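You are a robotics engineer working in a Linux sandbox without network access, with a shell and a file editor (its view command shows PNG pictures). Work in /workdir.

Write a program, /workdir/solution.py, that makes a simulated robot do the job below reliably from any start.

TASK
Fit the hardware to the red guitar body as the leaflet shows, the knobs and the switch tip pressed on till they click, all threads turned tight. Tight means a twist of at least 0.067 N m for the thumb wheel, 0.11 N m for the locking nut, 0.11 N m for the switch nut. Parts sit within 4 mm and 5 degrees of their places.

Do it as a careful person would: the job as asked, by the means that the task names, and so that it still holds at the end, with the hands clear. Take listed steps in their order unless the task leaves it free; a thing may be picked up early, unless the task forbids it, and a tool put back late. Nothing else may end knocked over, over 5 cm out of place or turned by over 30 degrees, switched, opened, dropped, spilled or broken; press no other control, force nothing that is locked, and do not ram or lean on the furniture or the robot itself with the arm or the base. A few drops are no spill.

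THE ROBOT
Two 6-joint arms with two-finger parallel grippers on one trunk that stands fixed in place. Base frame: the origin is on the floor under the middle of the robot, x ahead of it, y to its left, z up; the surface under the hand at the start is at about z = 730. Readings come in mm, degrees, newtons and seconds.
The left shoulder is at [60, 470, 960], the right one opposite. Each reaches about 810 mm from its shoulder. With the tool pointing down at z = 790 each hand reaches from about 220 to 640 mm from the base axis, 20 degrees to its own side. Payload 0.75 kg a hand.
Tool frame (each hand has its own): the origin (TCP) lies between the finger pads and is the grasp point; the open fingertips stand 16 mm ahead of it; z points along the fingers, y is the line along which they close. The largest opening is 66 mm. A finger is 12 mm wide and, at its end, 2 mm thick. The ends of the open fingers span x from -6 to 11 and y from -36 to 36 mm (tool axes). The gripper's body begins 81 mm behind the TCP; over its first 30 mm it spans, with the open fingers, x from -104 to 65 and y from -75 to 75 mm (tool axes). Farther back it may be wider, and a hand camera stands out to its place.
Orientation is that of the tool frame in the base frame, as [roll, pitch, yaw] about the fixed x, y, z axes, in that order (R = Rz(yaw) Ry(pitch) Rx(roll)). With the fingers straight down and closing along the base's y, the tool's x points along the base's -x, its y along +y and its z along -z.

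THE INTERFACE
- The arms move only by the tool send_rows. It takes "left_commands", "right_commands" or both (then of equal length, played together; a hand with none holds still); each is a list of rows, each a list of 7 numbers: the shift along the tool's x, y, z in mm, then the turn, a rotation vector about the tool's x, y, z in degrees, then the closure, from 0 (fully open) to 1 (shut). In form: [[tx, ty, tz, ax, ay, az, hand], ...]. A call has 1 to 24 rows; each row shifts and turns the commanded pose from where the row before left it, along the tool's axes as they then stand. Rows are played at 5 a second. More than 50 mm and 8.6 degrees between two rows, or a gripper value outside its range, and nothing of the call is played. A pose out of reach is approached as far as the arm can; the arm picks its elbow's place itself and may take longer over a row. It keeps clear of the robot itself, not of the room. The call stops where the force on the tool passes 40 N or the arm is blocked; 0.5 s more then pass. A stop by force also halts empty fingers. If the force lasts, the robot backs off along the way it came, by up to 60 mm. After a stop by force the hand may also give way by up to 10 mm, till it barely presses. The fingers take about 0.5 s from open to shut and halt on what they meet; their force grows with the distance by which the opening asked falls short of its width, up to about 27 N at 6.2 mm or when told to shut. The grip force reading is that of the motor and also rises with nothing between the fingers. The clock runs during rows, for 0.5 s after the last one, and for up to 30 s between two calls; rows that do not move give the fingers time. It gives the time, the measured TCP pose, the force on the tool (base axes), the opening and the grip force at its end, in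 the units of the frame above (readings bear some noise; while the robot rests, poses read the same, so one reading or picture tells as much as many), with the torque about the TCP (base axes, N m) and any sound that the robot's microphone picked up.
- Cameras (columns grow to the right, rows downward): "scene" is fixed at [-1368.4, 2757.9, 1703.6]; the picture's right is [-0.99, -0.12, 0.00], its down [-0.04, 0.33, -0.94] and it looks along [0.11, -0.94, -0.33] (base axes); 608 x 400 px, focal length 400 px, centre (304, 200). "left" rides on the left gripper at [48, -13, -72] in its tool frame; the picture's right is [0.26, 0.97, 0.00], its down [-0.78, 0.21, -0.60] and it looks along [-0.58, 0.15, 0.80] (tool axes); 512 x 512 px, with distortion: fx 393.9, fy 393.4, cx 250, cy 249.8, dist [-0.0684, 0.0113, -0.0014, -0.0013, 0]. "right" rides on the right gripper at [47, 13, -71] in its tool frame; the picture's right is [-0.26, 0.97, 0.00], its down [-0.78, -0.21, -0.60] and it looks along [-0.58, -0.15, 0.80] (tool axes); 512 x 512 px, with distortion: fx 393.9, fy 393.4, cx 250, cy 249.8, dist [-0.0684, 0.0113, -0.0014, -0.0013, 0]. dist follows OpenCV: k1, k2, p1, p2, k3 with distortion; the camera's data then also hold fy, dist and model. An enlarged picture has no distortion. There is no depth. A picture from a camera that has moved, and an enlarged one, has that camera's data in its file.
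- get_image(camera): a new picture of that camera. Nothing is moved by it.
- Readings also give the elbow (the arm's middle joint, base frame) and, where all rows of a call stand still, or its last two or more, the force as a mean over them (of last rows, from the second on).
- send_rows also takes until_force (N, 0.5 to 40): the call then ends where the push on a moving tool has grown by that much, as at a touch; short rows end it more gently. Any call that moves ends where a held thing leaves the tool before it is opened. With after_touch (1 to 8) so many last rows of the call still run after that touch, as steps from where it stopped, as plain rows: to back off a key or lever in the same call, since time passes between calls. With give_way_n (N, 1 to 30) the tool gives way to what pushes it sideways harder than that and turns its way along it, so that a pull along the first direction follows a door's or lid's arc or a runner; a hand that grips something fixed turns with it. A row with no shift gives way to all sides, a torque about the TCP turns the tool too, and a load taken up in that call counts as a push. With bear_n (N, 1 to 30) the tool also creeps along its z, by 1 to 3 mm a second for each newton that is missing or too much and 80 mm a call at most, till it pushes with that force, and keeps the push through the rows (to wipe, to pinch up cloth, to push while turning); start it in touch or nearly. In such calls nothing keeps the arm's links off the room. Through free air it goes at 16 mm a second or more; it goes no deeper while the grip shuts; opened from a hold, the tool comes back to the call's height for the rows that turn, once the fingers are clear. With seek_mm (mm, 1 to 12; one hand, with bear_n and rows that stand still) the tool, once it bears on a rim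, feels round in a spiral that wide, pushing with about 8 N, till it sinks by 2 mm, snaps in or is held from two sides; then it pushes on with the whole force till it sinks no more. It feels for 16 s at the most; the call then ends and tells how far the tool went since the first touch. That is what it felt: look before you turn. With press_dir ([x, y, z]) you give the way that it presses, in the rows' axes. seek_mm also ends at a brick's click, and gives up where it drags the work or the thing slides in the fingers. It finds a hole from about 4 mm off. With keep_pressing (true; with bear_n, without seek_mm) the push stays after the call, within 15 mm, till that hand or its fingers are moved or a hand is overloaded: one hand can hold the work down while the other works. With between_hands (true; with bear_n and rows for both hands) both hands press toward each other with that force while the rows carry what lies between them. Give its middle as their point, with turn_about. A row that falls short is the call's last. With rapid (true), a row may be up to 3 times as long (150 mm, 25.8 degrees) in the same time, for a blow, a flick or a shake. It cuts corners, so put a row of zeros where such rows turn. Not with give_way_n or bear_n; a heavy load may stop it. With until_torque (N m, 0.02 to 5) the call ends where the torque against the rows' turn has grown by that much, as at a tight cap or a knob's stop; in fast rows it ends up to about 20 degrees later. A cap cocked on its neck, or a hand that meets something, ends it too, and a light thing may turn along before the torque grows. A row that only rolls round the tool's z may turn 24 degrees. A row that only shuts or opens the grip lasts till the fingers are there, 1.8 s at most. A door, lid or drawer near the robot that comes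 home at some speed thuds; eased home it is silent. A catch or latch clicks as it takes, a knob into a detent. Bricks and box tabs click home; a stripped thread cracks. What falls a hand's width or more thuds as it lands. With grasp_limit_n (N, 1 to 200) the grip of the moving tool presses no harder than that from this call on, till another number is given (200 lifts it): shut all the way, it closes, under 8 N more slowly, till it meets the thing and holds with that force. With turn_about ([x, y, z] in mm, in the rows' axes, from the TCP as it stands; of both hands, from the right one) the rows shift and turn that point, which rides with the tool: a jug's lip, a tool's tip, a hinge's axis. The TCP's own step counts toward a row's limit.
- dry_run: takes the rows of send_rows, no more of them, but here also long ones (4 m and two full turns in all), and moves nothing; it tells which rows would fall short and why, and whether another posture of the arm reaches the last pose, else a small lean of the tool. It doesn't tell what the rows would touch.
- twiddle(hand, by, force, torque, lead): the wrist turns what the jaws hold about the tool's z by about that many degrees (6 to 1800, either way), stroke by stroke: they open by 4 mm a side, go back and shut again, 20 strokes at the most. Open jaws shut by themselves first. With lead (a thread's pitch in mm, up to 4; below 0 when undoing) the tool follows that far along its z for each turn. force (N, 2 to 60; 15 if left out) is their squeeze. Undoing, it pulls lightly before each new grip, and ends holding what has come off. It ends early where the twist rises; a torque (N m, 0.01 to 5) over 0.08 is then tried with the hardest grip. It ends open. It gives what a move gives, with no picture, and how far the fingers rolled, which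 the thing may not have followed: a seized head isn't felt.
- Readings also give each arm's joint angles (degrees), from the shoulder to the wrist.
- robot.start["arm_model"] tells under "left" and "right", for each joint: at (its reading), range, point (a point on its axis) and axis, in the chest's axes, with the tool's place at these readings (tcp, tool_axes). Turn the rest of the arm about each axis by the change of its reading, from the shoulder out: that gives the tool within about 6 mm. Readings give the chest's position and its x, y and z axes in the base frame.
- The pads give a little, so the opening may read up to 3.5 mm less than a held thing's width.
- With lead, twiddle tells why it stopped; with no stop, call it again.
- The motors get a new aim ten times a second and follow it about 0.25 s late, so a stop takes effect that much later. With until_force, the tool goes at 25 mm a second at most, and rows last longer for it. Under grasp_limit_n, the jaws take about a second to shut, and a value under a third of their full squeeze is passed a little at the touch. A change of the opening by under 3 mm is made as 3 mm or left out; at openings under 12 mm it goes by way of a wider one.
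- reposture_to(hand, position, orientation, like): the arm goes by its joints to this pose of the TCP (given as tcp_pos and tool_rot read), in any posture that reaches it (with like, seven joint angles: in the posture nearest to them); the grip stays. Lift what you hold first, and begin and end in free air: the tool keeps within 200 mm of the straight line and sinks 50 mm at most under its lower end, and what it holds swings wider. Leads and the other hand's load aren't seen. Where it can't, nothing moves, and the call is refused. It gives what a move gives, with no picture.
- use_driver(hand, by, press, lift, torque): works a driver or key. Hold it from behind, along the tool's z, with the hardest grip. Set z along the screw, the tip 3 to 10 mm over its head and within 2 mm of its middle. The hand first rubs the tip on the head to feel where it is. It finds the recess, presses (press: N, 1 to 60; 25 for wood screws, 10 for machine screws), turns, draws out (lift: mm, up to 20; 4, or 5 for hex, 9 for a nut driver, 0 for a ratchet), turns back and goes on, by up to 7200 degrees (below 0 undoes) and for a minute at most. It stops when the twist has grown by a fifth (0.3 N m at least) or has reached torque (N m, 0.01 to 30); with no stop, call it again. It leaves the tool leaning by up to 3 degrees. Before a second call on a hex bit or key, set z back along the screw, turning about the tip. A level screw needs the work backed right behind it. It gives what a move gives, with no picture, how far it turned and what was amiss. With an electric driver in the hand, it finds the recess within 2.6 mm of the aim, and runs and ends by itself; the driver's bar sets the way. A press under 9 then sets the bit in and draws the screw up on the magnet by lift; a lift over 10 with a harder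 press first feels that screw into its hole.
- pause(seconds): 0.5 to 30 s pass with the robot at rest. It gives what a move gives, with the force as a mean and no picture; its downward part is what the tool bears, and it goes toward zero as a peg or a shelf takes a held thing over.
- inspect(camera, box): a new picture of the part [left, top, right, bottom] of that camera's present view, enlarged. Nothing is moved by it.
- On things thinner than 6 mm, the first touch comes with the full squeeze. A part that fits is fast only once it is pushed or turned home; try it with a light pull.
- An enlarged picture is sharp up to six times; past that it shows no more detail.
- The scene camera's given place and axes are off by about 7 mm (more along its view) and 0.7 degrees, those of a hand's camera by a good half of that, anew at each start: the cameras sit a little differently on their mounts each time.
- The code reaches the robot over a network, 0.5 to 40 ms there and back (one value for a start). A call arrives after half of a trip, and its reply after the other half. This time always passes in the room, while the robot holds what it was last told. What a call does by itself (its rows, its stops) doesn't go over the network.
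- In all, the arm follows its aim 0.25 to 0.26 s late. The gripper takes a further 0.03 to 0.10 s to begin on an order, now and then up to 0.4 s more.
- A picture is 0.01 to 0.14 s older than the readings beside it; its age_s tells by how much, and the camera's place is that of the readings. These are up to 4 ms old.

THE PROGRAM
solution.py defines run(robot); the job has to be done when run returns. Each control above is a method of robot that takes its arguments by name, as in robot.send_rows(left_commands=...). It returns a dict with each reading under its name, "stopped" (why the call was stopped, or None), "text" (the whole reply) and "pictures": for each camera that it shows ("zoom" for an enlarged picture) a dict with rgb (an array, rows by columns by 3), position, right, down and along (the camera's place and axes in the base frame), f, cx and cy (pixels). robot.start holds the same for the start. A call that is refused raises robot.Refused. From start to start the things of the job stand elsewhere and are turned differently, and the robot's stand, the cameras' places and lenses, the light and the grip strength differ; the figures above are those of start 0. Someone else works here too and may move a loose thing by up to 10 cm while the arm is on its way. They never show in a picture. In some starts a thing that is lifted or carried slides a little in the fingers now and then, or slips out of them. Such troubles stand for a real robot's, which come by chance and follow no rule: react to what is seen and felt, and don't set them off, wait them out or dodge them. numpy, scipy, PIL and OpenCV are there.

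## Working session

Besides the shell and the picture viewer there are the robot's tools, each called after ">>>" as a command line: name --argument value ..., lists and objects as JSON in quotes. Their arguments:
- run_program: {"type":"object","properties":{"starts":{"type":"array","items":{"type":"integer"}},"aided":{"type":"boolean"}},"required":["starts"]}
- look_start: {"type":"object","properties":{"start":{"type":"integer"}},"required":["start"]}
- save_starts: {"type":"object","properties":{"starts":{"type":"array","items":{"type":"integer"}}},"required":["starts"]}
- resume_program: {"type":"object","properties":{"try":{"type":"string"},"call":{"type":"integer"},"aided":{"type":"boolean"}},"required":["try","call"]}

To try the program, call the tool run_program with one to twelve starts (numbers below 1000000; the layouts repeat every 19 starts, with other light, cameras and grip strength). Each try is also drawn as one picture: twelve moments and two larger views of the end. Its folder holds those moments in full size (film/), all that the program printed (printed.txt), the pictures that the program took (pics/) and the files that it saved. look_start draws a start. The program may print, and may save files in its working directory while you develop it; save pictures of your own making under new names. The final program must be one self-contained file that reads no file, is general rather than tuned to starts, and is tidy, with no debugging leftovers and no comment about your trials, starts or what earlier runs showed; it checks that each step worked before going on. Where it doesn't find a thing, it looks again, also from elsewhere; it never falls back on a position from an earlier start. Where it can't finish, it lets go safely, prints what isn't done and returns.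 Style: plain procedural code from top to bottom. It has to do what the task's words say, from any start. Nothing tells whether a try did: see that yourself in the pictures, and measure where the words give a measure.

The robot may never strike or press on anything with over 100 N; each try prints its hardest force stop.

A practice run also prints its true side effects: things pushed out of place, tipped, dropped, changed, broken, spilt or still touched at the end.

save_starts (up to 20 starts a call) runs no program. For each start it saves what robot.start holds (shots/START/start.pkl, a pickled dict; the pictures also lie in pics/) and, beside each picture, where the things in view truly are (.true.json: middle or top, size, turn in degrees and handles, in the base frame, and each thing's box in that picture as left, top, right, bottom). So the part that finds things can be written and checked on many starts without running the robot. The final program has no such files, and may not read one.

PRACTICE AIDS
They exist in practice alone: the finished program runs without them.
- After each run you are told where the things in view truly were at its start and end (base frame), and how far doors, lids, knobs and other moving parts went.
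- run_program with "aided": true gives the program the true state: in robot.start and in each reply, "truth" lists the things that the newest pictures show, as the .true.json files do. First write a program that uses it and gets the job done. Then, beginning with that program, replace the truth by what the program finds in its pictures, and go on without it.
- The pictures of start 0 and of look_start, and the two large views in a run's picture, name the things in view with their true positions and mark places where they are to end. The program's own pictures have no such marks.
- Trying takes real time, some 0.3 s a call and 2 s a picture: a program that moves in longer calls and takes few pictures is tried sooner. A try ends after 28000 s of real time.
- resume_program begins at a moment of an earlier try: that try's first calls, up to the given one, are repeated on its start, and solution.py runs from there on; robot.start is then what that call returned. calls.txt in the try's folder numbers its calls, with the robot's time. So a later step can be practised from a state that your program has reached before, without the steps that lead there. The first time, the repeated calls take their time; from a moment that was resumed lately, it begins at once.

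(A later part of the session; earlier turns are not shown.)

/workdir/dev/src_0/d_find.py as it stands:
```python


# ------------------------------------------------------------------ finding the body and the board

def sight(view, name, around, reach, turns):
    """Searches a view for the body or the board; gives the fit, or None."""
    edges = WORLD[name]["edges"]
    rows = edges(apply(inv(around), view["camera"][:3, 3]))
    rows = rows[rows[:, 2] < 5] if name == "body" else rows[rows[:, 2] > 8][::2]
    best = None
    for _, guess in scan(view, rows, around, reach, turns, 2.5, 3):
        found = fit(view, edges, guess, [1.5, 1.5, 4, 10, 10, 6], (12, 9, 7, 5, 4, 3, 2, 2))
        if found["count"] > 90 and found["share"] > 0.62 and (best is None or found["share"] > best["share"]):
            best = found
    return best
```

```bash
cd /workdir/dev; cat src/b_models.py; cat src/c_arm.py
```

```text
# ------------------------------------------------------------------ the things of the job

POSTS = [(-37, 0), (37, 0)]
STUDS = [(-41, 46), (41, 46)]
POTS = [(-92, 12), (-128, 52), (-84, 88), (-116, 126)]
CAVITIES = [(0, -44), (0, -136)]
SWITCH = (-82, -111)
TAIL = (5, 118)
BOARD_HALF = (150, 110)
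BODY_OUTLINE = np.array([
    (0, 176.7), (-24.9, 174.9), (-54.8, 171.6), (-79.6, 166.7), (-102, 159), (-124.8, 144.7),
    (-142.4, 124.6), (-153.6, 99.9), (-157.8, 75), (-156.6, 49.9), (-150.3, 24.5), (-137.6, -0.9),
    (-124.3, -25.9), (-114.2, -47.8), (-110.3, -67.5), (-114, -89.8), (-121.4, -114.6),
    (-127.5, -139.9), (-130.1, -165), (-126.7, -190.2), (-118.4, -208.8), (-106.1, -217.8),
    (-95.8, -212.7), (-87.6, -195.2), (-76.3, -178.2), (-60, -166.9), (-45.5, -172.5),
    (-36.5, -189.8), (-35, -218), (34.1, -220.6), (40.7, -201.7), (55, -192.2), (69.4, -196.8),
    (83.4, -218.2), (95.3, -240.7), (108.5, -248.4), (120.3, -240.5), (128.9, -219.9),
    (132.7, -190), (129.8, -160), (122.6, -130.1), (113.2, -100.1), (108.9, -75), (113, -50.3),
    (123.4, -25.2), (136, 0.5), (147.6, 25.5), (154, 50.1), (155.9, 75), (150.7, 99.6),
    (138.8, 123.3), (121.1, 141.6), (98.7, 157.4), (76.9, 166.2), (52.4, 172.8), (25, 175.9)])


def finger_edges(eye, opening):
    rows = []
    for side in (-1, 1):
        y = side * opening / 2
        if side * (y - eye[1]) > 3:
            front, back = np.array([8.3, y, 15.5]), np.array([-1.6, y, 15.6])
            inner = np.array([-19.6, y + side * 4.96, -34.4])
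            corner, outer = front + [0, side * 1.6, 0], np.array([18.4, y + side * 23.5, -34.5])
            rows += [segment(back + 0.08 * (inner - back), inner, [-1, -side, 0], -BRIGHT, 20),
                     segment(0.9 * front + 0.1 * back, 0.1 * front + 0.9 * back, [0, -side, 1], -BRIGHT, 12),
                     segment(corner + 0.05 * (outer - corner), corner + 0.7 * (outer - corner),
                             [1, 0, 1], -BRIGHT, 20)]
    return np.vstack(rows)


def finger_corners(opening, side):
    y = opening / 2
    corners = [(x, y + dy, z) for xs, dys, z in (((-1.6, 8.3), (0, 2), 15.6), ((-19.6, 18.4), (4.8, 24), -34),
                                                 ((-26, 27), (6.5, 45), -52)) for x in xs for dy in dys]
    return np.array(corners) * [1, side, 1]


def screw_edges(eye, x, y, flange, flange_z, radius, top):
    shank = np.vstack([flanks(eye, x, y, radius, flange_z, top, PALE, 10),
                       far_side(circle(x, y, top, radius, PALE, 16), eye, 0.2)])
    return np.vstack([clear_of(circle(x, y, flange_z, flange, PALE), eye, x, y, radius + 0.6, flange_z, top + 1),
                      clear_of(shank, eye, x, y, flange + 0.8, flange_z, flange_z)])


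def pot_edges(eye, x, y):
    a = np.radians(60 * np.arange(6))
    nut = polygon(np.c_[x + 6.6 * np.cos(a), y + 6.6 * np.sin(a)], 2, PALE, 1.6)
    return np.vstack([clear_of(nut, eye, x, y, 3.6, 2, 16),
                      clear_of(circle(x, y, 14.9, 2.95, PALE, 16), eye, x, y, 6.9, 2, 2)])


def switch_edges(eye, parts):
    """The switch with so many of its parts on."""
    x, y = SWITCH
    lever = circle(x, y, 26.1, 1.7, PALE, 12)
    if parts:
        washer = clear_of(circle(x, y, 2.3, 17.5, BLUE, 24), eye, x, y, 5.5, 10, 36)
        return np.vstack([washer, clear_of(lever, eye, x, y, 10.5, 0, 10)]) if parts < 3 else washer
    return np.vstack([clear_of(lever, eye, x, y, 6.3, 0, 10), flanks(eye, x, y, 6, 1, 7, PALE, 5),
                      clear_of(far_side(circle(x, y, 10.7, 5.15, PALE), eye), eye, x, y, 2.6, 10, 28)])


def body_outline():
    before, after, beyond = (np.roll(BODY_OUTLINE, by, 0) for by in (1, -1, -2))
    points = np.hstack([BODY_OUTLINE, (9 * (BODY_OUTLINE + after) - before - beyond) / 16]).reshape(-1, 2)
    points = np.c_[points, np.zeros(len(points))]
    along = np.roll(points, -1, 0) - np.roll(points, 1, 0)
    along /= norm(along, axis=1)[:, None]
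    rows = edge_rows(points, along, np.cross(along, [0, 0, 1]), ANY)
    return rows[(np.abs(rows[:, 0]) > 40) | (rows[:, 1] > 0)]


def part_edges(part, pose, eye):
    return moved(KINDS[part["kind"]]["edges"](apply(inv(pose), eye)), pose)


def body_edges(eye):
    """The edges of the body as it now is, with the parts that have been fitted."""
    fitted = [part for part in PARTS if part["fitted"]]
    taken = [part["spot"] for part in fitted]
    rows = [body_outline(), switch_edges(eye, taken.count(SWITCH))]
    rows += [rectangle(43, 20, 0, -RED, 4, y) for x, y in CAVITIES if (x, y) not in taken]
    rows += [screw_edges(eye, x, y, 5, 4.4, 2.5, 20) for x, y in POSTS if (x, y) not in taken]
    rows += [screw_edges(eye, x, y, 6.5, 3.4, 3, 23) for x, y in STUDS if (0, 46) not in taken]
    rows += [pot_edges(eye, x, y) for x, y in POTS if (x, y) not in taken]
    rows += [part_edges(part, raised(part["place"], KINDS[part["kind"]]["home"]), eye)
             for part in fitted if KINDS[part["kind"]].get("landmark")]
    return np.vstack(rows)


def wheel_edges(eye):
    rim = circle(0, 0, 5, 9.3, ANY, 36)
    return np.vstack([skyline(rim, eye, 0), far_side(hollow(rim), eye, 0.3), circle(0, 0, 5, 2.75, ANY, 12)])


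def locking_nut_edges(eye):
    return circle(0, 0, 12, 8.55, ANY, 36)


def washer_edges(eye):
    return np.vstack([skyline(circle(0, 0, 2.3, 17.5, BLUE, 40), eye, 0.4), circle(0, 0, 2.3, 6.4, -BLUE, 16)])


def switch_nut_edges(eye):
    return np.vstack([circle(0, 0, 8.1, 9.65, ANY, 30), circle(0, 0, 8.1, 6.1, -BLUE, 20)])


def knob_edges(eye):
    return np.vstack([turned_outline(eye, [(12.8, 0), (12.9, 12.5), (12, 15.6)], ANY),
                      circle(0, 0, 15.6, 12, ANY, 30)])


def tip_edges(eye):
    middle = np.array([0, 0, 14.7])
    facing = Rotation.align_vectors([middle - eye], [[0, 0, 1]])[0].as_matrix()
    ball = moved(circle(0, 0, 0, 5.5, ANY, 32), frame(facing, middle))
    foot = hollow(far_side(hollow(circle(0, 0, 0, 4.8, ANY, 36)), eye, 0.2))
    rows = np.vstack([ball[ball[:, 2] > 13.6], foot, flanks(eye, 0, 0, 4.8, 0, 7, ANY, 5)])
    rows[::2, 9:] = BLUE - RED
    return rows


def ring_edges(eye):
    return np.vstack([skyline(rectangle(47, 23.4, 7.2, BLUE, 3, corner=3), eye, 0.2),
                      skyline(hollow(rectangle(35.5, 19.6, 7.2, BLUE, 3, corner=2)), eye, 0.2)])


def pole_edges(colour):
    return np.vstack([circle(10.2 * (i - 2.5), y, 25, 2.45, colour, 8) for i in range(6) for y in (-9.6, 9.6)])


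def open_pickup_edges(eye):
    return np.vstack([pole_edges(BRIGHT), far_side(rectangle(34.6, 19, 24.6, ANY, 3, corner=7), eye, -0.1)])


def covered_pickup_edges(eye):
    return np.vstack([pole_edges(-BRIGHT), rectangle(34.4, 18.7, 24.4, ANY, 3, corner=3)])


def bridge_edges(eye):
    return np.vstack([circle(x, 0, 9, 3.1, ANY, 18) for x in (-37, 37)] + [rectangle(43.3, 6.5, 9, ANY)])


def tailpiece_edges(eye):
    return np.vstack([circle(x, 0, 11, 3.6, ANY, 18) for x in (-41, 41)] + [rectangle(51, 9.5, 11, ANY)])


def board_edges(eye):
    return np.vstack([rectangle(*BOARD_HALF, 0, ANY, 6)] + [part_edges(part, level(*part["slot"]), eye)
                                                           for part in PARTS if part["slot"]])


# size: length, width and height.  grip: how far the fingertips stay over the part's underside.
# Heights of the underside over the body: entry, where it may first touch; rest, where a light push
# takes it; home, where it ends.  beyond: how far past its rest it is pushed.  room: how far the
# fingers may open round it.  landmark: once fitted it helps to find the body.  play: how far off
# the middle of its place it may come to lie.
# Threads: twist, what makes it tight; run, its degrees from rest to home; squeeze, the grip to turn it.
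WHEEL = {"edges": wheel_edges, "size": (19, 19, 5), "grip": -2.0, "entry": 21, "rest": 8, "home": 5.4,
         "twist": 0.067, "run": 1080, "squeeze": 22, "strokes": 1}
PICKUP = {"size": (84, 38, 25), "grip": 16.5, "entry": 0, "rest": -14, "home": -14, "landmark": True, "play": 2}
KNOB = {"edges": knob_edges, "size": (26, 26, 16), "grip": 4.0, "entry": 16, "rest": 4.3, "home": 3,
        "clicks": True, "landmark": True}
KINDS = {
    "thumb wheel": WHEEL,
    "bridge": {"edges": bridge_edges, "size": (87, 13, 12), "grip": 2.5, "landmark": True, "play": 0.4,
               "entry": 21, "rest": 10, "home": 10},
    "tailpiece": {"edges": tailpiece_edges, "size": (102, 19, 15), "grip": 3.0, "landmark": True, "play": 0.4,
                  "entry": 24, "rest": 3.5, "home": 3.5},
    "locking nut": {"edges": locking_nut_edges, "size": (17, 17, 13.5), "grip": 6.0, "landmark": True,
                    "entry": 24, "rest": 20.3, "home": 15, "twist": 0.11, "run": 2160, "squeeze": 200, "strokes": 4},
    "open-coil pickup": {**PICKUP, "edges": open_pickup_edges},
    "covered pickup": {**PICKUP, "edges": covered_pickup_edges},
    "switch washer": {"edges": washer_edges, "size": (35, 35, 2.3), "grip": -2.0,
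                      "entry": 11, "rest": 3, "home": 0, "beyond": 0},
    "pickup ring": {"edges": ring_edges, "size": (94, 47, 7), "grip": 1.5,
                    "entry": 11, "rest": 0, "home": 0, "room": 4, "beyond": 0.5},
    "switch nut": {"edges": switch_nut_edges, "size": (20, 20, 8), "grip": 1.5, "landmark": True,
                   "entry": 11.5, "rest": 8.5, "home": 2, "twist": 0.11, "run": 2160, "squeeze": 26, "strokes": 3},
    "volume knob": {**KNOB, "gold": True},
    "tone knob": {**KNOB, "gold": False},
    "switch tip": {"edges": tip_edges, "size": (11, 11, 20), "grip": 7.0, "swivel": 8,
                   "entry": 27.5, "rest": 21.5, "home": 15.5, "clicks": True},
}

# In the leaflet's order: kind, its spot on the body, its slot on the parts board (None: on the bench).
STEPS = [
    ("thumb wheel", POSTS[1], (-60, 84, 8)), ("thumb wheel", POSTS[0], (-60, 28, 8)),
    ("bridge", (0, 0), None), ("tailpiece", (0, 46), None),
    ("locking nut", STUDS[1], (-60, -28, 0)), ("locking nut", STUDS[0], (-60, -84, 0)),
    ("open-coil pickup", CAVITIES[0], None), ("covered pickup", CAVITIES[1], None),
    ("switch washer", SWITCH, (0, 70, 8)),
    ("pickup ring", CAVITIES[0], (90, 50, 7)), ("pickup ring", CAVITIES[1], (90, -50, 7)),
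    ("switch nut", SWITCH, (0, 0, 8)),
    ("volume knob", POTS[0], (-120, 84, 0)), ("volume knob", POTS[1], (-120, -28, 0)),
    ("tone knob", POTS[2], (-120, 28, 0)), ("tone knob", POTS[3], (-120, -84, 0)),
    ("switch tip", SWITCH, (0, -65, 0)),
]

PARTS = []
ARMS = {}
WORLD = {}


# ------------------------------------------------------------------ arm model

# How far the readings may be off (degrees): five joint zeros, three sags, and the tool's own axes.
ERROR_SPREAD = np.array([0.6, 0.8, 0.8, 0.6, 0.8, 0.5, 0.5, 0.5, 0.3, 0.3, 4.0])


def chain(hand, joints):
    """Tool pose, Jacobian (base axes, per degree) and axis points for six joint angles."""
    model = ARMS[hand]["model"]
    pose, axes, points = frame(np.eye(3), WORLD["chest"]), [], []
    for i, angle in zip((0, 1, 3, 4, 5, 6), joints):
        axis, point = np.array(model["axis"][i]) / norm(model["axis"][i]), np.array(model["point"][i])
        axes.append(pose[:3, :3] @ axis)
        points.append(apply(pose, point))
        turn = spin(axis * (angle - model["at"][i]))
        pose = pose @ frame(turn, point - turn @ point)
    pose = pose @ frame(np.array(model["tool_axes"]).T, model["tcp"])
    axes, points = np.array(axes), np.array(points)
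    return pose, np.hstack([axes, np.radians(np.cross(axes, pose[:3, 3] - points))]).T, points


def read_joints(hand):
    return np.array(WORLD["reply"][hand + "_joint angles"])[[0, 1, 3, 4, 5, 6]]


def read_pose(hand):
    reply = WORLD["reply"]
    rotation = Rotation.from_euler("xyz", reply[hand + "_tool_rot"], degrees=True).as_matrix()
    return frame(rotation, reply[hand + "_tcp_pos"])


def joints_for(hand, pose, near=None):
    joints = read_joints(hand) if near is None else near
    for _ in range(16):
        at, jacobian, _ = chain(hand, joints)
        miss = (difference(at, pose).reshape(2, 3) @ at[:3, :3].T).ravel()
        step = np.linalg.solve(jacobian.T @ jacobian + 0.01 * np.eye(6), jacobian.T @ miss)
        joints = joints + step * min(1, 20 / (np.abs(step).max() + 1e-9))
        if np.abs(step).max() < 0.005:
            break
    return joints


def error_basis(hand, joints):
    """What each of the arm's first eight errors does to the tool, in the tool's axes."""
    pose, jacobian, points = chain(hand, joints)
    jacobian = np.kron(np.eye(2), pose[:3, :3].T) @ jacobian
    out = norm(np.vstack([points, pose[:3, 3]])[:, :2] - SHOULDER[hand], axis=1)
    levers = [(out[4] - out[1]) / 500, (out[4] - out[2]) / 300, (out[6] - out[4]) / 200]
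    return np.hstack([jacobian[:, :5], jacobian[:, [1, 2, 4]] * levers])


def correction(basis, errors):
    return nudge(np.eye(4), basis @ errors[:8]) @ frame(spin(errors[8:]), np.zeros(3))


def tool_pose(hand):
    """Where the tool truly is, as far as the pictures have shown."""
    return read_pose(hand) @ correction(error_basis(hand, read_joints(hand)), ARMS[hand]["errors"])


def as_read(hand, pose):
    """The reading at which the tool truly stands at the pose."""
    return pose @ inv(correction(error_basis(hand, joints_for(hand, pose)), ARMS[hand]["errors"]))


def stretch(hand, pose):
    """Distance from the shoulder to the wrist; the arm is straight at 606."""
    return norm(apply(pose, [0, 0, -200]) - [*SHOULDER[hand], 960])


def within_reach(hand, pose, most=592.0):
    while stretch(hand, pose) > most:
        inward = SHOULDER[hand] - apply(pose, [0, 0, -200])[:2]
        pose = shifted(pose, [*(2 * inward / norm(inward)), 0])
    return pose


def outward(hand, point):
    """The yaw that points from the shoulder to the point."""
    d = np.asarray(point)[:2] - SHOULDER[hand]
    return np.degrees(np.arctan2(d[1], d[0]))


def facing(hand, point):
    """The yaw for an upright tool: outward, but near the robot straight ahead, where the gripper is slimmest."""
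    return outward(hand, point) * np.interp(point[0], [245, 280], [0, 1])


# ------------------------------------------------------------------ moving

def gripping(hand, part):
    return -3.5 < WORLD["reply"][hand + "_opening"] - KINDS[part["kind"]]["size"][1] < 1.5


def send(**arguments):
    """Sends rows and takes note of clicks and of parts that have left the fingers."""
    reply = WORLD["reply"] = WORLD["robot"].send_rows(**arguments)
    WORLD["clicks"] += any(sound in str(reply.get("heard")) for sound in ("snap", "click"))
    for hand, arm in ARMS.items():
        if arm["holds"] and not gripping(hand, arm["holds"]):
            arm["holds"]["pose"] = tool_pose(hand) @ arm["holds"]["in_tool"]
            arm["holds"] = None
    return reply


def forget_aim(hand):
    """After a stop the robot's command is the pose that it has come to."""
    ARMS[hand].update(aim=read_pose(hand), lag=np.zeros(6))


def line(start, end, step=40.0, turn=7.5):
    d = difference(start, end)
    count = max(1, int(np.ceil(max(norm(d[3:]) / step, norm(d[:3]) / turn))))
    return [nudge(start, d * i / count) for i in range(1, count + 1)]


def play(paths, **options):
    """Sends paths of equal length, one for each hand; tells whether they ran to their end."""
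    for first in range(0, len(next(iter(paths.values()))), 24):
        commands = {}
        for hand, path in paths.items():
            arm, rows = ARMS[hand], []
            for pose in path[first:first + 24]:
                d = difference(arm["aim"], pose).round(6)
                rows.append([*map(float, d[3:]), *map(float, d[:3]), float(1 - arm["opening"] / FULL_OPENING)])
                arm["aim"] = pose
            commands[hand + "_commands"] = rows
        reply = send(**commands, **options)
        if reply["stopped"] or any("out of reach" in key for key in reply):
            for hand in paths:
                forget_aim(hand)
            return False
    return True


def through(hand, poses, step=40.0):
    """The path in straight lines through true poses."""
    path = [ARMS[hand]["aim"]]
    for pose in poses:
        path += line(path[-1], as_read(hand, pose), step)
    return path[1:]


def friction(hand, pose):
    """By how many degrees each joint's friction holds it back."""
    out = norm(pose[:2, 3] - SHOULDER[hand])
    return np.array([0.12, np.interp(out, [300, 480], [0.55, 0.78]), 0.35, 0.08, 0.18, 0.05])


def glide(hand, poses, step=40.0, free=True, **options):
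    """Takes the tool in straight lines through true poses, with each joint's aim leading by its friction.

    Tells whether it came through without being held up.  A move through free air also teaches
    the steady part of the joints' lag.
    """
    arm, path = ARMS[hand], [read_pose(hand)]
    for pose in poses:
        path += line(path[-1], as_read(hand, pose), step)
    joints = joints_for(hand, path[0])
    way = np.clip((joints_for(hand, arm["aim"]) - joints - arm["lag"]) / friction(hand, path[0]), -1, 1)
    aims = [arm["aim"]]
    for pose in path[1:]:
        before, joints = joints, joints_for(hand, pose, joints)
        way = np.clip(way + (joints - before) / 0.02, -1, 1)
        lead = arm["lag"] + way * friction(hand, pose)
        for at in ([before, joints] if len(aims) == 1 else [joints]):
            aims += line(aims[-1], chain(hand, at + lead)[0], 49, 8.4)
    done = play({hand: aims[1:] + aims[-1:]}, **options) and WORLD["reply"][hand + "_wrist_force"][2] < 9
    if done and free:
        gain = np.interp(norm((path[-1] - read_pose(hand))[:3, 3]), [1.2, 3], [0.3, 1])
        arm["lag"] = arm["lag"] + gain * (joints - joints_for(hand, read_pose(hand)))
        if norm((arm["aim"] - read_pose(hand))[:3, 3]) > 32:
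            forget_aim(hand)
            return False
    return done


def set_opening(hand, opening, **options):
    ARMS[hand]["opening"] = float(np.clip(opening, 0, FULL_OPENING))
    play({hand: [ARMS[hand]["aim"]]}, **options)


def lower(hand, pose, before=(), rise=24.0, **options):
    """Comes down on a pose, always in the same way, so that the joints' friction acts alike."""
    side = spin([0, 0, outward(hand, pose[:3, 3])]) @ [0, 4, 0]
    top = within_reach(hand, shifted(raised(pose, rise), side), 601)
    return glide(hand, [*before, top, *(raised(pose, share * rise) for share in (0.65, 0.35, 0.15, 0.04, 0))], **options)


def settle(hand, pose, tolerance, strokes=6):
    """Repeats the down stroke until the tool rests on the pose; asks for less as it goes."""
    for stroke in range(strokes):
        if not lower(hand, pose):
            return False
        miss = difference(pose, tool_pose(hand))
        allowed = tolerance * (1 + 0.15 * stroke)
        if norm(miss[3:5]) < allowed and abs(miss[5]) < 0.6 + allowed and norm(miss[:3]) < 1.5:
            return True
    return False


def travel(hand, pose, height=865.0):
    """Goes up, across and down to a pose."""
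    here = tool_pose(hand)
    way = []
    if norm(here[:2, 3] - pose[:2, 3]) > 30 or norm(difference(here, pose)[:3]) > 10:
        way = [within_reach(hand, raised(p, max(0, height - p[2, 3])), 598) for p in (here, raised(pose, 24))]
    return lower(hand, pose, way)


def rise(hand, height):
    """Lifts the tool straight up, gently at first."""
    here = tool_pose(hand)
    heights = [h for h in (1.5, 4, 8, 14, 22) if h < height] + [height]
    return glide(hand, [within_reach(hand, raised(here, h), 602) for h in heights], 20, free=height > 10)


def ease(hand):
    """Takes the load off the joints where they stand."""
    arm = ARMS[hand]
    return play({hand: line(arm["aim"], chain(hand, joints_for(hand, read_pose(hand)) + arm["lag"])[0])})


def roll(hand, angle, rate=23.0, **options):
    """Turns the tool about its own z and nothing else."""
    count = int(np.ceil(abs(angle) / rate)) or 1
    aim = ARMS[hand]["aim"]
    return play({hand: [aim @ level(0, 0, 0, angle * i / count) for i in range(1, count + 1)]}, **options)


def park(hand):
    pose = pointing([290, 330 if hand == "left" else -350, 930], 0)
    if norm((tool_pose(hand) - pose)[:3, 3]) > 40:
        travel(hand, pose)


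# ------------------------------------------------------------------ looking

def cover(view, points):
    """Masks out the convex thing with these corners."""
    ahead = (points - view["camera"][:3, 3]) @ view["camera"][:3, 2] > 3
    pixels = np.int32(np.clip(project(view, view["camera"], points[ahead]), -5000, 5000))
    hull = cv2.convexHull(pixels)
    cv2.fillConvexPoly(view["mask"], hull, 1)
    cv2.polylines(view["mask"], [hull], True, 1, 6)


def look(hand, fingers_too=False):
    arm = ARMS[hand]
    picture = WORLD["robot"].get_image(camera=hand)["pictures"][hand]
    view = {key: picture[key] for key in ("f", "fy", "cx", "cy", "dist")}
    view.update(hand=hand, read=read_pose(hand), basis=error_basis(hand, read_joints(hand)),
                tool=tool_pose(hand), opening=WORLD["reply"][hand + "_opening"],
                image=cv2.GaussianBlur(np.float32(picture["rgb"]), (0, 0), 0.8),
                mask=np.zeros((512, 512), np.uint8))
    view["camera"] = view["tool"] @ arm["mount"]
    if not fingers_too:
        for side in (-1, 1):
            cover(view, apply(view["tool"], finger_corners(view["opening"], side)))
    return view


def find_fingers(view):
    """The pose of the true camera mount's error, from the fingers' edges."""
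    mount = ARMS[view["hand"]]["mount"]
    rows = moved(finger_edges(mount[:3, 3], view["opening"]), inv(mount))
    view = {**view, "camera": np.eye(4)}
    normals = edge_normals(view, np.eye(4), rows)[1]
    light = np.log(view["image"].max(-1) + 15)
    shifts = np.mgrid[-12:13, -12:13, -27:28:3].reshape(3, -1).T
    pixels = project(view, np.eye(4), rows[:, :3] + shifts[:, None])
    score = sum(np.clip(sample(light, pixels + gap * normals) - sample(light, pixels - gap * normals), 0, 0.7)
                for gap in (3, 6)).mean(1)
    guess = frame(np.eye(3), shifts[score.argmax()])
    return fit(view, lambda eye: rows, guess, [0.3, 0.3, 0.3, 20, 20, 20], (9, 6, 4, 3, 2, 2))


def calibrate_camera(hand):
    """Finds where the camera sits on the hand; tells whether the fingers were seen well."""
    information, pull, good = np.diag([11.0, 11, 11, 0.01, 0.01, 0.01]), np.zeros(6), 0
    for x, y in ((290, 330 if hand == "left" else 450), (260, 560), (380, 400)):
        travel(hand, pointing([x, np.copysign(y, SHOULDER[hand][1]), 940], 0))
        for opening in (34, 48, 66):
            set_opening(hand, opening)
            found = find_fingers(look(hand, fingers_too=True))
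            if found["share"] > 0.7:
                information = information + found["information"]
                pull += (found["information"] + np.diag([11.0, 11, 11, 0, 0, 0])) @ difference(np.eye(4), found["pose"])
                good += 1
        if good >= 2:
            ARMS[hand]["mount"] = ARMS[hand]["mount"] @ inv(nudge(np.eye(4), np.linalg.solve(information, pull)))
            return True
    return False


def calibrate_arms():
    """Fits the arms' errors and the big things' poses to all that has been seen of them."""
    sightings, stands = WORLD["sightings"], WORLD["stands"]
    count = len(ERROR_SPREAD)

    def unpack(x):
        errors = dict(zip(HANDS, x[:2 * count].reshape(2, count)))
        return errors, [nudge(s["pose"], d) for s, d in zip(stands, x[2 * count:].reshape(-1, 6))]

    def misses(x):
        errors, poses = unpack(x)
        out = [errors[hand] / ERROR_SPREAD for hand in HANDS]
        for stand, pose in zip(stands, poses):
            out.append([*(pose[:2, 2] / np.radians(stand["tilt"])), (pose[2, 3] - stand["z"]) / (5 * stand["tilt"])])
        for s in sightings:
            seen = s["read"] @ correction(s["basis"], errors[s["hand"]]) @ s["in_tool"]
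            out.append(s["weight"] @ difference(seen, poses[s["stand"]]))
        return np.concatenate(out)

    start = np.r_[ARMS["left"]["errors"], ARMS["right"]["errors"], np.zeros(6 * len(stands))]
    errors, poses = unpack(least_squares(misses, start, loss="soft_l1", f_scale=2, max_nfev=8).x)
    for hand in HANDS:
        ARMS[hand]["errors"] = errors[hand]
    for stand, pose in zip(stands, poses):
        stand["pose"] = pose


def note_sighting(view, name, found, doubt):
    """Files a good view of the body or the board; a thing that has moved beyond doubt begins a new stand."""
    thing = WORLD[name]
    earlier = sum(sighting["hand"] == view["hand"] for sighting in WORLD["sightings"])
    if thing["stand"] is None or norm(difference(thing["pose"], found["pose"])[2:5] * [2, 1, 1]) > max(80 / 2 ** earlier, doubt):
        thing["stand"] = len(WORLD["stands"])
        WORLD["stands"].append({"pose": found["pose"], "z": thing["z"], "tilt": thing["tilt"]})
    scatter = inv(found["information"] + 1e-4 * np.eye(6)) + np.diag([0.05] * 3 + [0.25] * 3) ** 2
    WORLD["sightings"].append({"hand": view["hand"], "read": view["read"], "basis": view["basis"],
                               "in_tool": inv(view["tool"]) @ found["pose"], "stand": thing["stand"],
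                               "weight": np.linalg.cholesky(inv(scatter)).T})
    calibrate_arms()
    for thing in (WORLD["body"], WORLD["board"]):
        if thing["stand"] is not None:
            thing["pose"] = WORLD["stands"][thing["stand"]]["pose"]


def viewpoint(hand, point, distance, yaw, lean=0.0):
    """A tool pose from which the point lies between the open fingers in the picture."""
    pose = pointing(point, yaw, lean)
    ray = np.array([-0.42, 0, 0.91])
    return within_reach(hand, pose @ frame(np.eye(3), -np.array([47, 0, -71]) - distance * ray), 585)
```

```bash
cd /workdir/dev; cat src/d_find.py src/e_body.py src/f_pick.py
```

```text
# ------------------------------------------------------------------ finding the body and the board

# Hand, the spot on the thing that it looks at, distance, yaw and lean.
SURVEY = {
    "board": [("right", (0, 0), 320, 0, 0), ("right", (-50, 0), 260, 0, 0), ("right", (-70, 30), 200, 60, 0),
              ("right", (-60, -30), 200, -50, 0), ("right", (40, 0), 220, 0, 15)],
    "body": [("right", (-20, -70), 280, 40, 0), ("right", (-20, -90), 210, 85, 0), ("right", (-20, -80), 210, 10, 10),
             ("left", (-40, 20), 300, -30, 0), ("left", (-60, 50), 220, 10, 0), ("left", (-60, 30), 220, -80, 0),
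             ("left", (-20, 10), 200, -45, 20)],
    "body near": [("right", (0, 0), 190, 30, 0), ("right", (-70, 40), 190, 75, 0), ("right", (-40, -90), 190, 45, 0),
                  ("left", (-30, 40), 210, -70, 0), ("left", (-30, 30), 230, -25, 10)],
}


def sight(view, name, reach, swing, doubt=12):
    """Searches a view for the body or the board, and files what it finds; tells whether it did."""
    thing, best = WORLD[name], None
    around = levelled(thing["pose"], thing["z"])
    rows = thing["edges"](apply(inv(around), view["camera"][:3, 3]))
    for layer in [rows[rows[:, 2] < 5]] if name == "body" else [rows[rows[:, 2] > 8][::2], rows[rows[:, 2] == 0]]:
        for _, guess in scan(view, layer, around, reach, range(-swing, swing + 1, 3), 2.5, 3) if len(layer) else ():
            found = fit(view, thing["edges"], guess, [1.5, 1.5, 4, 10, 10, 6], (12, 9, 7, 5, 4, 3, 2, 2))
            if found["count"] > min(90, 0.6 * len(rows)) and found["share"] > (best["share"] if best else 0.62):
                best = found
    if best:
        note_sighting(view, name, best, doubt)
    return best is not None


def survey(name, round_name):
    """Looks at the body or the board from several sides, which also shows the arms' errors."""
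    seen = []
    for hand, spot, distance, yaw, lean in SURVEY[round_name]:
        if name == "body":
            park(OTHER[hand])
        travel(hand, viewpoint(hand, apply(WORLD[name]["pose"], [*spot, 0]), distance, yaw, lean))
        view = look(hand)
        if (seen and sight(view, name, 50, 9)) or sight(view, name, 150, 36):
            seen.append(hand)
    return all(seen.count(hand) >= 2 for hand, *_ in SURVEY[round_name])


def find_again(hand, name):
    """Finds the body or the board anew, as it may have been moved; tells whether it was seen."""
    thing = WORLD[name]
    park(OTHER[hand])
    ARMS[hand]["opening"] = FULL_OPENING
    for spot, distance, swing in (((-30, -10), 280, 0), ((-40, 30), 320, 35), ((-20, -40), 320, -35)):
        point = apply(thing["pose"], [*spot, 0])
        travel(hand, viewpoint(hand, point, distance, outward(hand, point) + swing, 10))
        if sight(look(hand), name, 140, 36, 4):
            return True
    return False


def refit(view, name):
    """Moves the body or the board to where a close view shows it; False if the view speaks against it."""
    thing = WORLD[name]
    anchor = thing["pose"] if thing["stand"] is None else WORLD["stands"][thing["stand"]]["pose"]
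    guess = nudge(anchor, difference(anchor, thing["pose"]) * [0, 0, 1, 1, 1, 0])
    found = fit(behind_held(view), thing["edges"], guess, [0.3, 0.3, 0.7, 4, 4, 1.5], (14, 10, 7, 5, 4, 3, 2, 2))
    if found["count"] >= 12 and found["share"] > 0.55:
        thing["pose"] = found["pose"]
        return True
    return found["count"] < 12


# ------------------------------------------------------------------ drawing the body within reach

STATION, STATION_HEADING = np.array([360.0, -52.0, BODY_Z]), 10.0
NEAREST_X = 195.0  # the robot's front beam ends at 175
FRICTION_CENTRE, FRICTION_RADIUS = np.array([0, -20, 0]), 110.0

# Where the shut fingers can catch the body, how far they dip under that edge, and its radius:
# the bridge cavity's wall and its corner, a post and a stud.
CATCHES = [((-43, -35, 0), 9.5, 0), ((-39, -60, 0), 9.5, 0), ((-37, 0, 20), 13, 2.5), ((-41, 46, 23), 16, 3)]


def hook(hand, edge, dip, yaw):
    """The pose and lean with which the shut fingers pull at an edge, leaning no more than the reach asks."""
    for lean in range(-8, 46):
        tip = edge + dip * (np.tan(np.radians(lean + 11)) * unit(yaw) - [0, 0, 1])
        pose = pointing(tip, yaw, lean, FINGER_END) @ level(-8.3, 0, 0)
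        if stretch(hand, pose) < 585:
            break
    return pose, lean


def pull_body(hand, catch, goal):
    """Hooks the fingers behind an edge of the body and slides it toward the goal.

    The arm gives way under the body's friction, sideways most of all, so the aim leads the tool.
    """
    body, arm, (edge, dip, radius) = WORLD["body"], ARMS[hand], catch
    start, end = (apply(levelled(pose, body["pose"][2, 3]), edge) for pose in (body["pose"], goal))
    way = (end - start) / norm(end - start)
    yaw = np.clip(np.degrees(np.arctan2(-way[1], -way[0])), 8, 80)
    start, end = start + radius * unit(yaw), end + radius * unit(yaw)
    entry, last = hook(hand, start + 8 * unit(yaw), dip, yaw)[0], hook(hand, end, dip, yaw)[0]
    park(OTHER[hand])
    arm["opening"] = 0
    travel(hand, raised(entry, 45))
    settle(hand, raised(entry, dip + 6), 1.5)
    lower(hand, entry, rise=dip + 6)
    count, lead = max(int(norm(end - start) / 20) + 1, 3), np.zeros(3)
    for i in range(count + 6):
        pose, lean = hook(hand, start + (end - start) * min(i / count, 1), dip, yaw)
        side = unit(outward(hand, pose[:3, 3]) + 90)
        give = 2e-4 * norm(pose[:2, 3] - SHOULDER[hand]) ** 2 * (way @ side) * side
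        give[2] = -0.45 * (lean + 8)
        ahead = (lead + give) * min(1, 62 / norm(lead + give)) * (i > 0)
        if not play({hand: through(hand, [shifted(pose, ahead)], 7)}) or (last - tool_pose(hand))[:3, 3] @ way < 4:
            break
        lead += 0.5 * (pose - tool_pose(hand))[:3, 3] * (i > 0)
    body["pose"], body["stand"] = shifted(goal, (tool_pose(hand) - last)[:3, 3]), None
    clear = shifted(read_pose(hand), 8 * unit(yaw) + [0, 0, 4])
    play({hand: line(arm["aim"], clear, 20) + line(clear, within_reach(hand, raised(clear, 80), 600), 20)})


def after_pull(catch, way):
    """Where a pull at the catch is likely to leave the body, held clear of the robot."""
    pose = levelled(WORLD["body"]["pose"], BODY_Z)
    lever = pose[:3, :3] @ (catch[0] - FRICTION_CENTRE)
    pose = shifted(pose, way) @ level(0, 0, 0, np.degrees(np.cross(lever, way)[2] / FRICTION_RADIUS ** 2))
    return shifted(pose, [max(0, NEAREST_X - apply(pose, body_outline()[:, :3])[:, 0].min()), 0, 0])


def draw_body_near():
    """Slides the body to where the right hand stands upright over every thread; tells whether it is there.

    The first pull keeps to the middle, so that the long horn stays clear of the parts board.
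    The later ones are short, each at the catch that best steers the body.
    """
    body = WORLD["body"]
    body["tilt"] = 1.5
    for attempt in range(8):
        farthest = max(stretch("right", pointing(apply(body["pose"], [*spot, 30]), 0)) for spot in STUDS + POTS)
        if farthest < 582 + 2 * attempt:
            return True
        way = (STATION - body["pose"][:3, 3]) * [1, 1, 0]
        if way[0] < -150:
            catch, goal = CATCHES[0], level(455, 0, BODY_Z)
        else:
            way = np.minimum(way, [0, -8, 0]) / np.ceil(norm(way) / 55)
            square_on = -way @ unit(heading(body["pose"])) > 0.93 * norm(way)
            catch, goal = min(((catch, after_pull(catch, way)) for catch in CATCHES[not square_on:]),
                              key=lambda plan: abs(heading(plan[1]) - STATION_HEADING))
        pull_body("right", catch, goal)
        if not find_again("right", "body"):
            break
    return False


# ------------------------------------------------------------------ finding and picking parts

def is_round(part):
    length, width, _ = KINDS[part["kind"]]["size"]
    return length == width


def part_corners(part):
    x, y, z = KINDS[part["kind"]]["size"]
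    if is_round(part):
        return np.vstack([circle(0, 0, height, x / 2, ANY, 12)[:, :3] for height in (0, z)])
    return np.array([(i * x / 2, j * y / 2, k * z) for i in (-1, 1) for j in (-1, 1) for k in (0, 1)])


def behind_held(view):
    """The view without the part that the hand holds."""
    view = {**view, "mask": view["mask"].copy()}
    part = ARMS[view["hand"]]["holds"]
    if part:
        cover(view, apply(view["tool"] @ part["in_tool"], part_corners(part)))
    return view


def colour_agrees(view, part, pose):
    """Tells a gold knob from a black one."""
    kind = KINDS[part["kind"]]
    if "gold" not in kind:
        return True
    top = apply(pose, circle(0, 0, kind["size"][2], 7, ANY)[:, :3])
    red, _, blue = np.median(sample(view["image"], project(view, view["camera"], top[None]))[0], 0)
    return (red - blue > 45 or red > 190) == kind["gold"]


def fit_part(view, part, guesses, spread):
    """The best fit of the part's edges from any of the guesses, and the share of them that match."""
    fits = [fit(view, KINDS[part["kind"]]["edges"], guess, spread, (9, 7, 5, 3, 2, 2)) for guess in guesses]
    best = max(fits, key=lambda found: found["share"] * found["count"])
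    return best["pose"], best["share"] * (best["count"] > 12)


def spot_lying(view, part, reach):
    """Finds the part near where it was last seen.  Its height is changed only where the picture asks for it."""
    guesses, turn = [part["pose"]], 0.1 if is_round(part) else 3
    if reach:
        rows = KINDS[part["kind"]]["edges"](apply(inv(part["pose"]), view["camera"][:3, 3]))
        guesses += [pose for _, pose in scan(view, rows, part["pose"], reach, [0] if is_round(part) else range(-6, 7, 2), 1.0, 2)]
    pose, share = fit_part(view, part, guesses, [0.1, 0.1, turn, 3, 3, 0.01])
    other, other_share = fit_part(view, part, guesses, [turn / 3, turn / 3, turn, 3, 3, 3])
    if other_share > share + (0.15 if is_round(part) else 0.05):
        pose, share = other, other_share
    if share < 0.55:
        return False
    part["pose"] = levelled(pose, pose[2, 3])
    return True


def support(point):
    """The height of what lies under a point."""
    body = WORLD["body"]["pose"]
    x, y, _ = apply(inv(body), [*point[:2], BODY_Z])
    if cv2.pointPolygonTest(np.float32(BODY_OUTLINE), (x, y), False) > 0:
        return apply(body, [x, y, 0])[2]
    on_board = (np.abs(apply(inv(WORLD["board"]["pose"]), [*point[:2], BOARD_Z])[:2]) < BOARD_HALF).all()
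    return BOARD_Z if on_board else BENCH_Z


def whereabouts(part):
    return WORLD["board"]["pose"] @ level(*part["slot"]) if part["slot"] else part["pose"]


def search(view, part, point, reach):
    """Looks for the part on its holder, on its place and lying round a point; tells whether it was found."""
    kind, best = KINDS[part["kind"]], None
    others = [place_of(other, 0) if other["fitted"] else whereabouts(other) for other in PARTS
              if other is not part and (other["fitted"] or other["slot"])]
    guesses = [(place_of(part, kind["rest"]), None, 4)]
    if part["holder"]:
        guesses.append((WORLD["board"]["pose"] @ level(*part["holder"]), part["holder"], 1))
    for z in {round(support(point + r * unit(a)), -1) for r in (0, reach / 2, reach) for a in range(0, 360, 30)}:
        around = level(*point[:2], z)
        rows = kind["edges"](apply(inv(around), view["camera"][:3, 3]))
        for _, guess in scan(view, rows, around, reach, [0] if is_round(part) else range(-88, 91, 4), 1.5, 6):
            height = support(guess[:3, 3])
            if abs(height - z) < 6 and all(norm((other - guess)[:2, 3]) > 8 for other in others):
                guesses.append((levelled(guess, height), None, 1))
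    for guess, slot, doubt in guesses:
        spread = [0.3, 0.3, 0.1, 3, 3, doubt] if is_round(part) else [0.3 * doubt, doubt, 3, 3, 3, doubt]
        found = fit(view, kind["edges"], guess, spread, (7, 5, 3, 2, 2))
        share = found["share"] + 0.08 * (slot is not None and norm(difference(guess, found["pose"])[3:]) < 2.5)
        if (found["count"] > 0.7 * len(rows) and share > (best[0] if best else 0.8)
                and colour_agrees(view, part, found["pose"])):
            best = share, found["pose"], slot if share > found["share"] else None
    if best:
        part["pose"], part["slot"] = levelled(best[1], best[1][2, 3]), best[2]
    return best is not None


def find_part(part):
    """Looks for a part round the place where it was last known to be, from one side after another."""
    last = whereabouts(part)[:3, 3]
    hand = "left" if last[1] > 100 else "right"
    yaw = outward(hand, last)
    park(OTHER[hand])
    ARMS[hand]["opening"] = FULL_OPENING
    for swing, ahead, aside in ((0, 0, 0), (40, 0, 70), (-40, 0, -70), (15, 90, 0), (-15, -90, 0)):
        point = last + ahead * unit(yaw) + aside * unit(yaw + 90)
        point[2] = support(point)
        lean = np.interp(norm(point[:2] - SHOULDER[hand]), [480, 680], [0, 25])
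        travel(hand, viewpoint(hand, point, 300, yaw + swing, lean))
        if search(look(hand), part, point, 150):
            return True
    return False


def grasp_pose(part, yaw, lean, along):
    """The tool pose that has the part between the pads; a long part far away is taken by its near half."""
    kind = KINDS[part["kind"]]
    pad = 1.3 if "twist" in kind else 3.0
    grip = kind["grip"] if part["slot"] else max(kind["grip"], 0.3 if kind["size"][2] > 4 else -0.7)
    middle = (max(grip, 0) + kind["size"][2]) / 2
    slant = np.radians(lean)
    depth = FINGER_END - (middle - grip - (8.3 - pad) * np.sin(slant)) / np.cos(slant)
    along = 0 if is_round(part) else along - 1.5 * max(lean - 25, 0)
    return pointing(apply(part["pose"], [along, 0, middle]), yaw, lean, depth) @ level(-pad, 0, 0)


def obstacles(part):
    """Points on all that is known to stand higher than what the part lies on."""
    eye = np.array([0, 0, 500.0])
    points = [apply(WORLD["body"]["pose"], body_edges(eye)[:, :3]), *part["felt"],
              apply(WORLD["board"]["pose"], rectangle(*BOARD_HALF, 0, ANY, 6)[:, :3])]
    for other in PARTS:
        if other["holder"] and other["holder"][2]:
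            x, y, z = other["holder"]
            stub = circle(0, 0, z + 4, 4, ANY) if is_round(other) else rectangle(34, 18, z + 4, ANY)
            points.append(apply(WORLD["board"]["pose"] @ level(x, y, 0), stub[:, :3]))
        if other is not part and (other["fitted"] or other["seen"]):
            pose = place_of(other, KINDS[other["kind"]]["home"]) if other["fitted"] else whereabouts(other)
            x, y, z = KINDS[other["kind"]]["size"]
            top = circle(0, 0, z, x / 2, ANY) if is_round(other) else rectangle(x / 2, y / 2, z, ANY)
            points.append(apply(pose, top[:, :3]))
    points = np.vstack(points)
    return points[points[:, 2] > part["pose"][2, 3] + 2]


def plan_grasp(hand, part):
    """Yaw, lean, shift along the part and opening with which the hand reaches it and keeps clear of its neighbours."""
    things, width, plans = obstacles(part), KINDS[part["kind"]]["size"][1], []
    cramped = is_round(part) and part["pose"][0, 3] < 245
    for change in range(-80, 81, 20):
        yaw = facing(hand, part["pose"][:3, 3]) + change if is_round(part) else heading(part["pose"])
        lean, along = 0, change / 4
        while lean < 45 and stretch(hand, grasp_pose(part, yaw, lean, along)) > np.interp(lean, [18, 35], [572, 594]):
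            lean += 1
        x, y, z = apply(inv(grasp_pose(part, yaw, lean, along)), things).T
        up = FINGER_END - z
        for room in (22, 14, 8):
            opening = min(width + room, FULL_OPENING)
            gaps = np.max([-up, -1.6 - 0.36 * up - x, x - 8.3 - 0.2 * up,
                           width / 2 - np.abs(y), np.abs(y) - opening / 2 - 2 - 0.44 * up], axis=0)
            merit = gaps.min(initial=3) - (0.2 if cramped else 0.02) * abs(change) + 0.06 * room - 0.04 * lean
            plans.append((merit, yaw, lean, along, opening))
    return max(plans)[1:]


def check_hold(view, part):
    """Tells whether the part is between the fingers, and notes where the picture shows it."""
    if ARMS[view["hand"]]["holds"] is not part:
        return False
    guess = view["tool"] @ part["in_tool"]
    swivel = KINDS[part["kind"]].get("swivel", 0.5 if is_round(part) else 3)
    pose, share = fit_part(view, part, [guess], [0.3, swivel, 0.1 if is_round(part) else 1, 3, 1, 0.1])
    if share < 0.6 or abs(difference(guess, pose)[3]) > 1.2:
        pose, share = fit_part(view, part, [guess if share < 0.6 else pose], [0.3, 2 * swivel, 0.1, 4, 1, 3])
    if share > 0.6:
        part["in_tool"] = inv(view["tool"]) @ pose
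    return True


def take_hold(hand, part, squeeze=200):
    """Shuts the fingers on the part where it lies; tells whether they have it."""
    arm = ARMS[hand]
    yaw, lean, along, arm["opening"] = plan_grasp(hand, part)
    part["pose"] = level(*part["pose"][:3, 3], yaw)
    travel(hand, within_reach(hand, raised(grasp_pose(part, yaw, lean, along), 50)))
    for height, reach in ((7, 14), (0, 0), (None, 0)):
        view = look(hand)
        board_stands = not (part["slot"] and reach) or refit(view, "board")
        if reach:
            part["pose"] = level(*whereabouts(part)[:3, 3], yaw)
        if not board_stands or not spot_lying(view, part, reach):
            rise(hand, 45)
            return False
        if height is not None:
            goal = raised(grasp_pose(part, heading(part["pose"]), lean, along), height)
            if not settle(hand, goal, 3.0 if height else 0.9) and (tool_pose(hand) - goal)[2, 3] > 2.5:
                tips = [(3.3, side * (arm["opening"] / 2 + 1), FINGER_END) for side in (-1, 1)]
                part["felt"].append(apply(tool_pose(hand), tips))
                rise(hand, 45)
                return False
    ease(hand)
    set_opening(hand, 0, grasp_limit_n=squeeze)
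    part["in_tool"] = inv(view["tool"]) @ part["pose"]
    part["in_tool"][1, 3] = 0
    if not gripping(hand, part):
        let_go(hand, part)
        return False
    part["slot"], arm["holds"] = None, part
    return True


def pick(hand, part):
    """Takes the part up from where it lies; tells whether the hand has it."""
    if not take_hold(hand, part):
        return False
    rise(hand, 35)
    return check_hold(look(hand), part)
```

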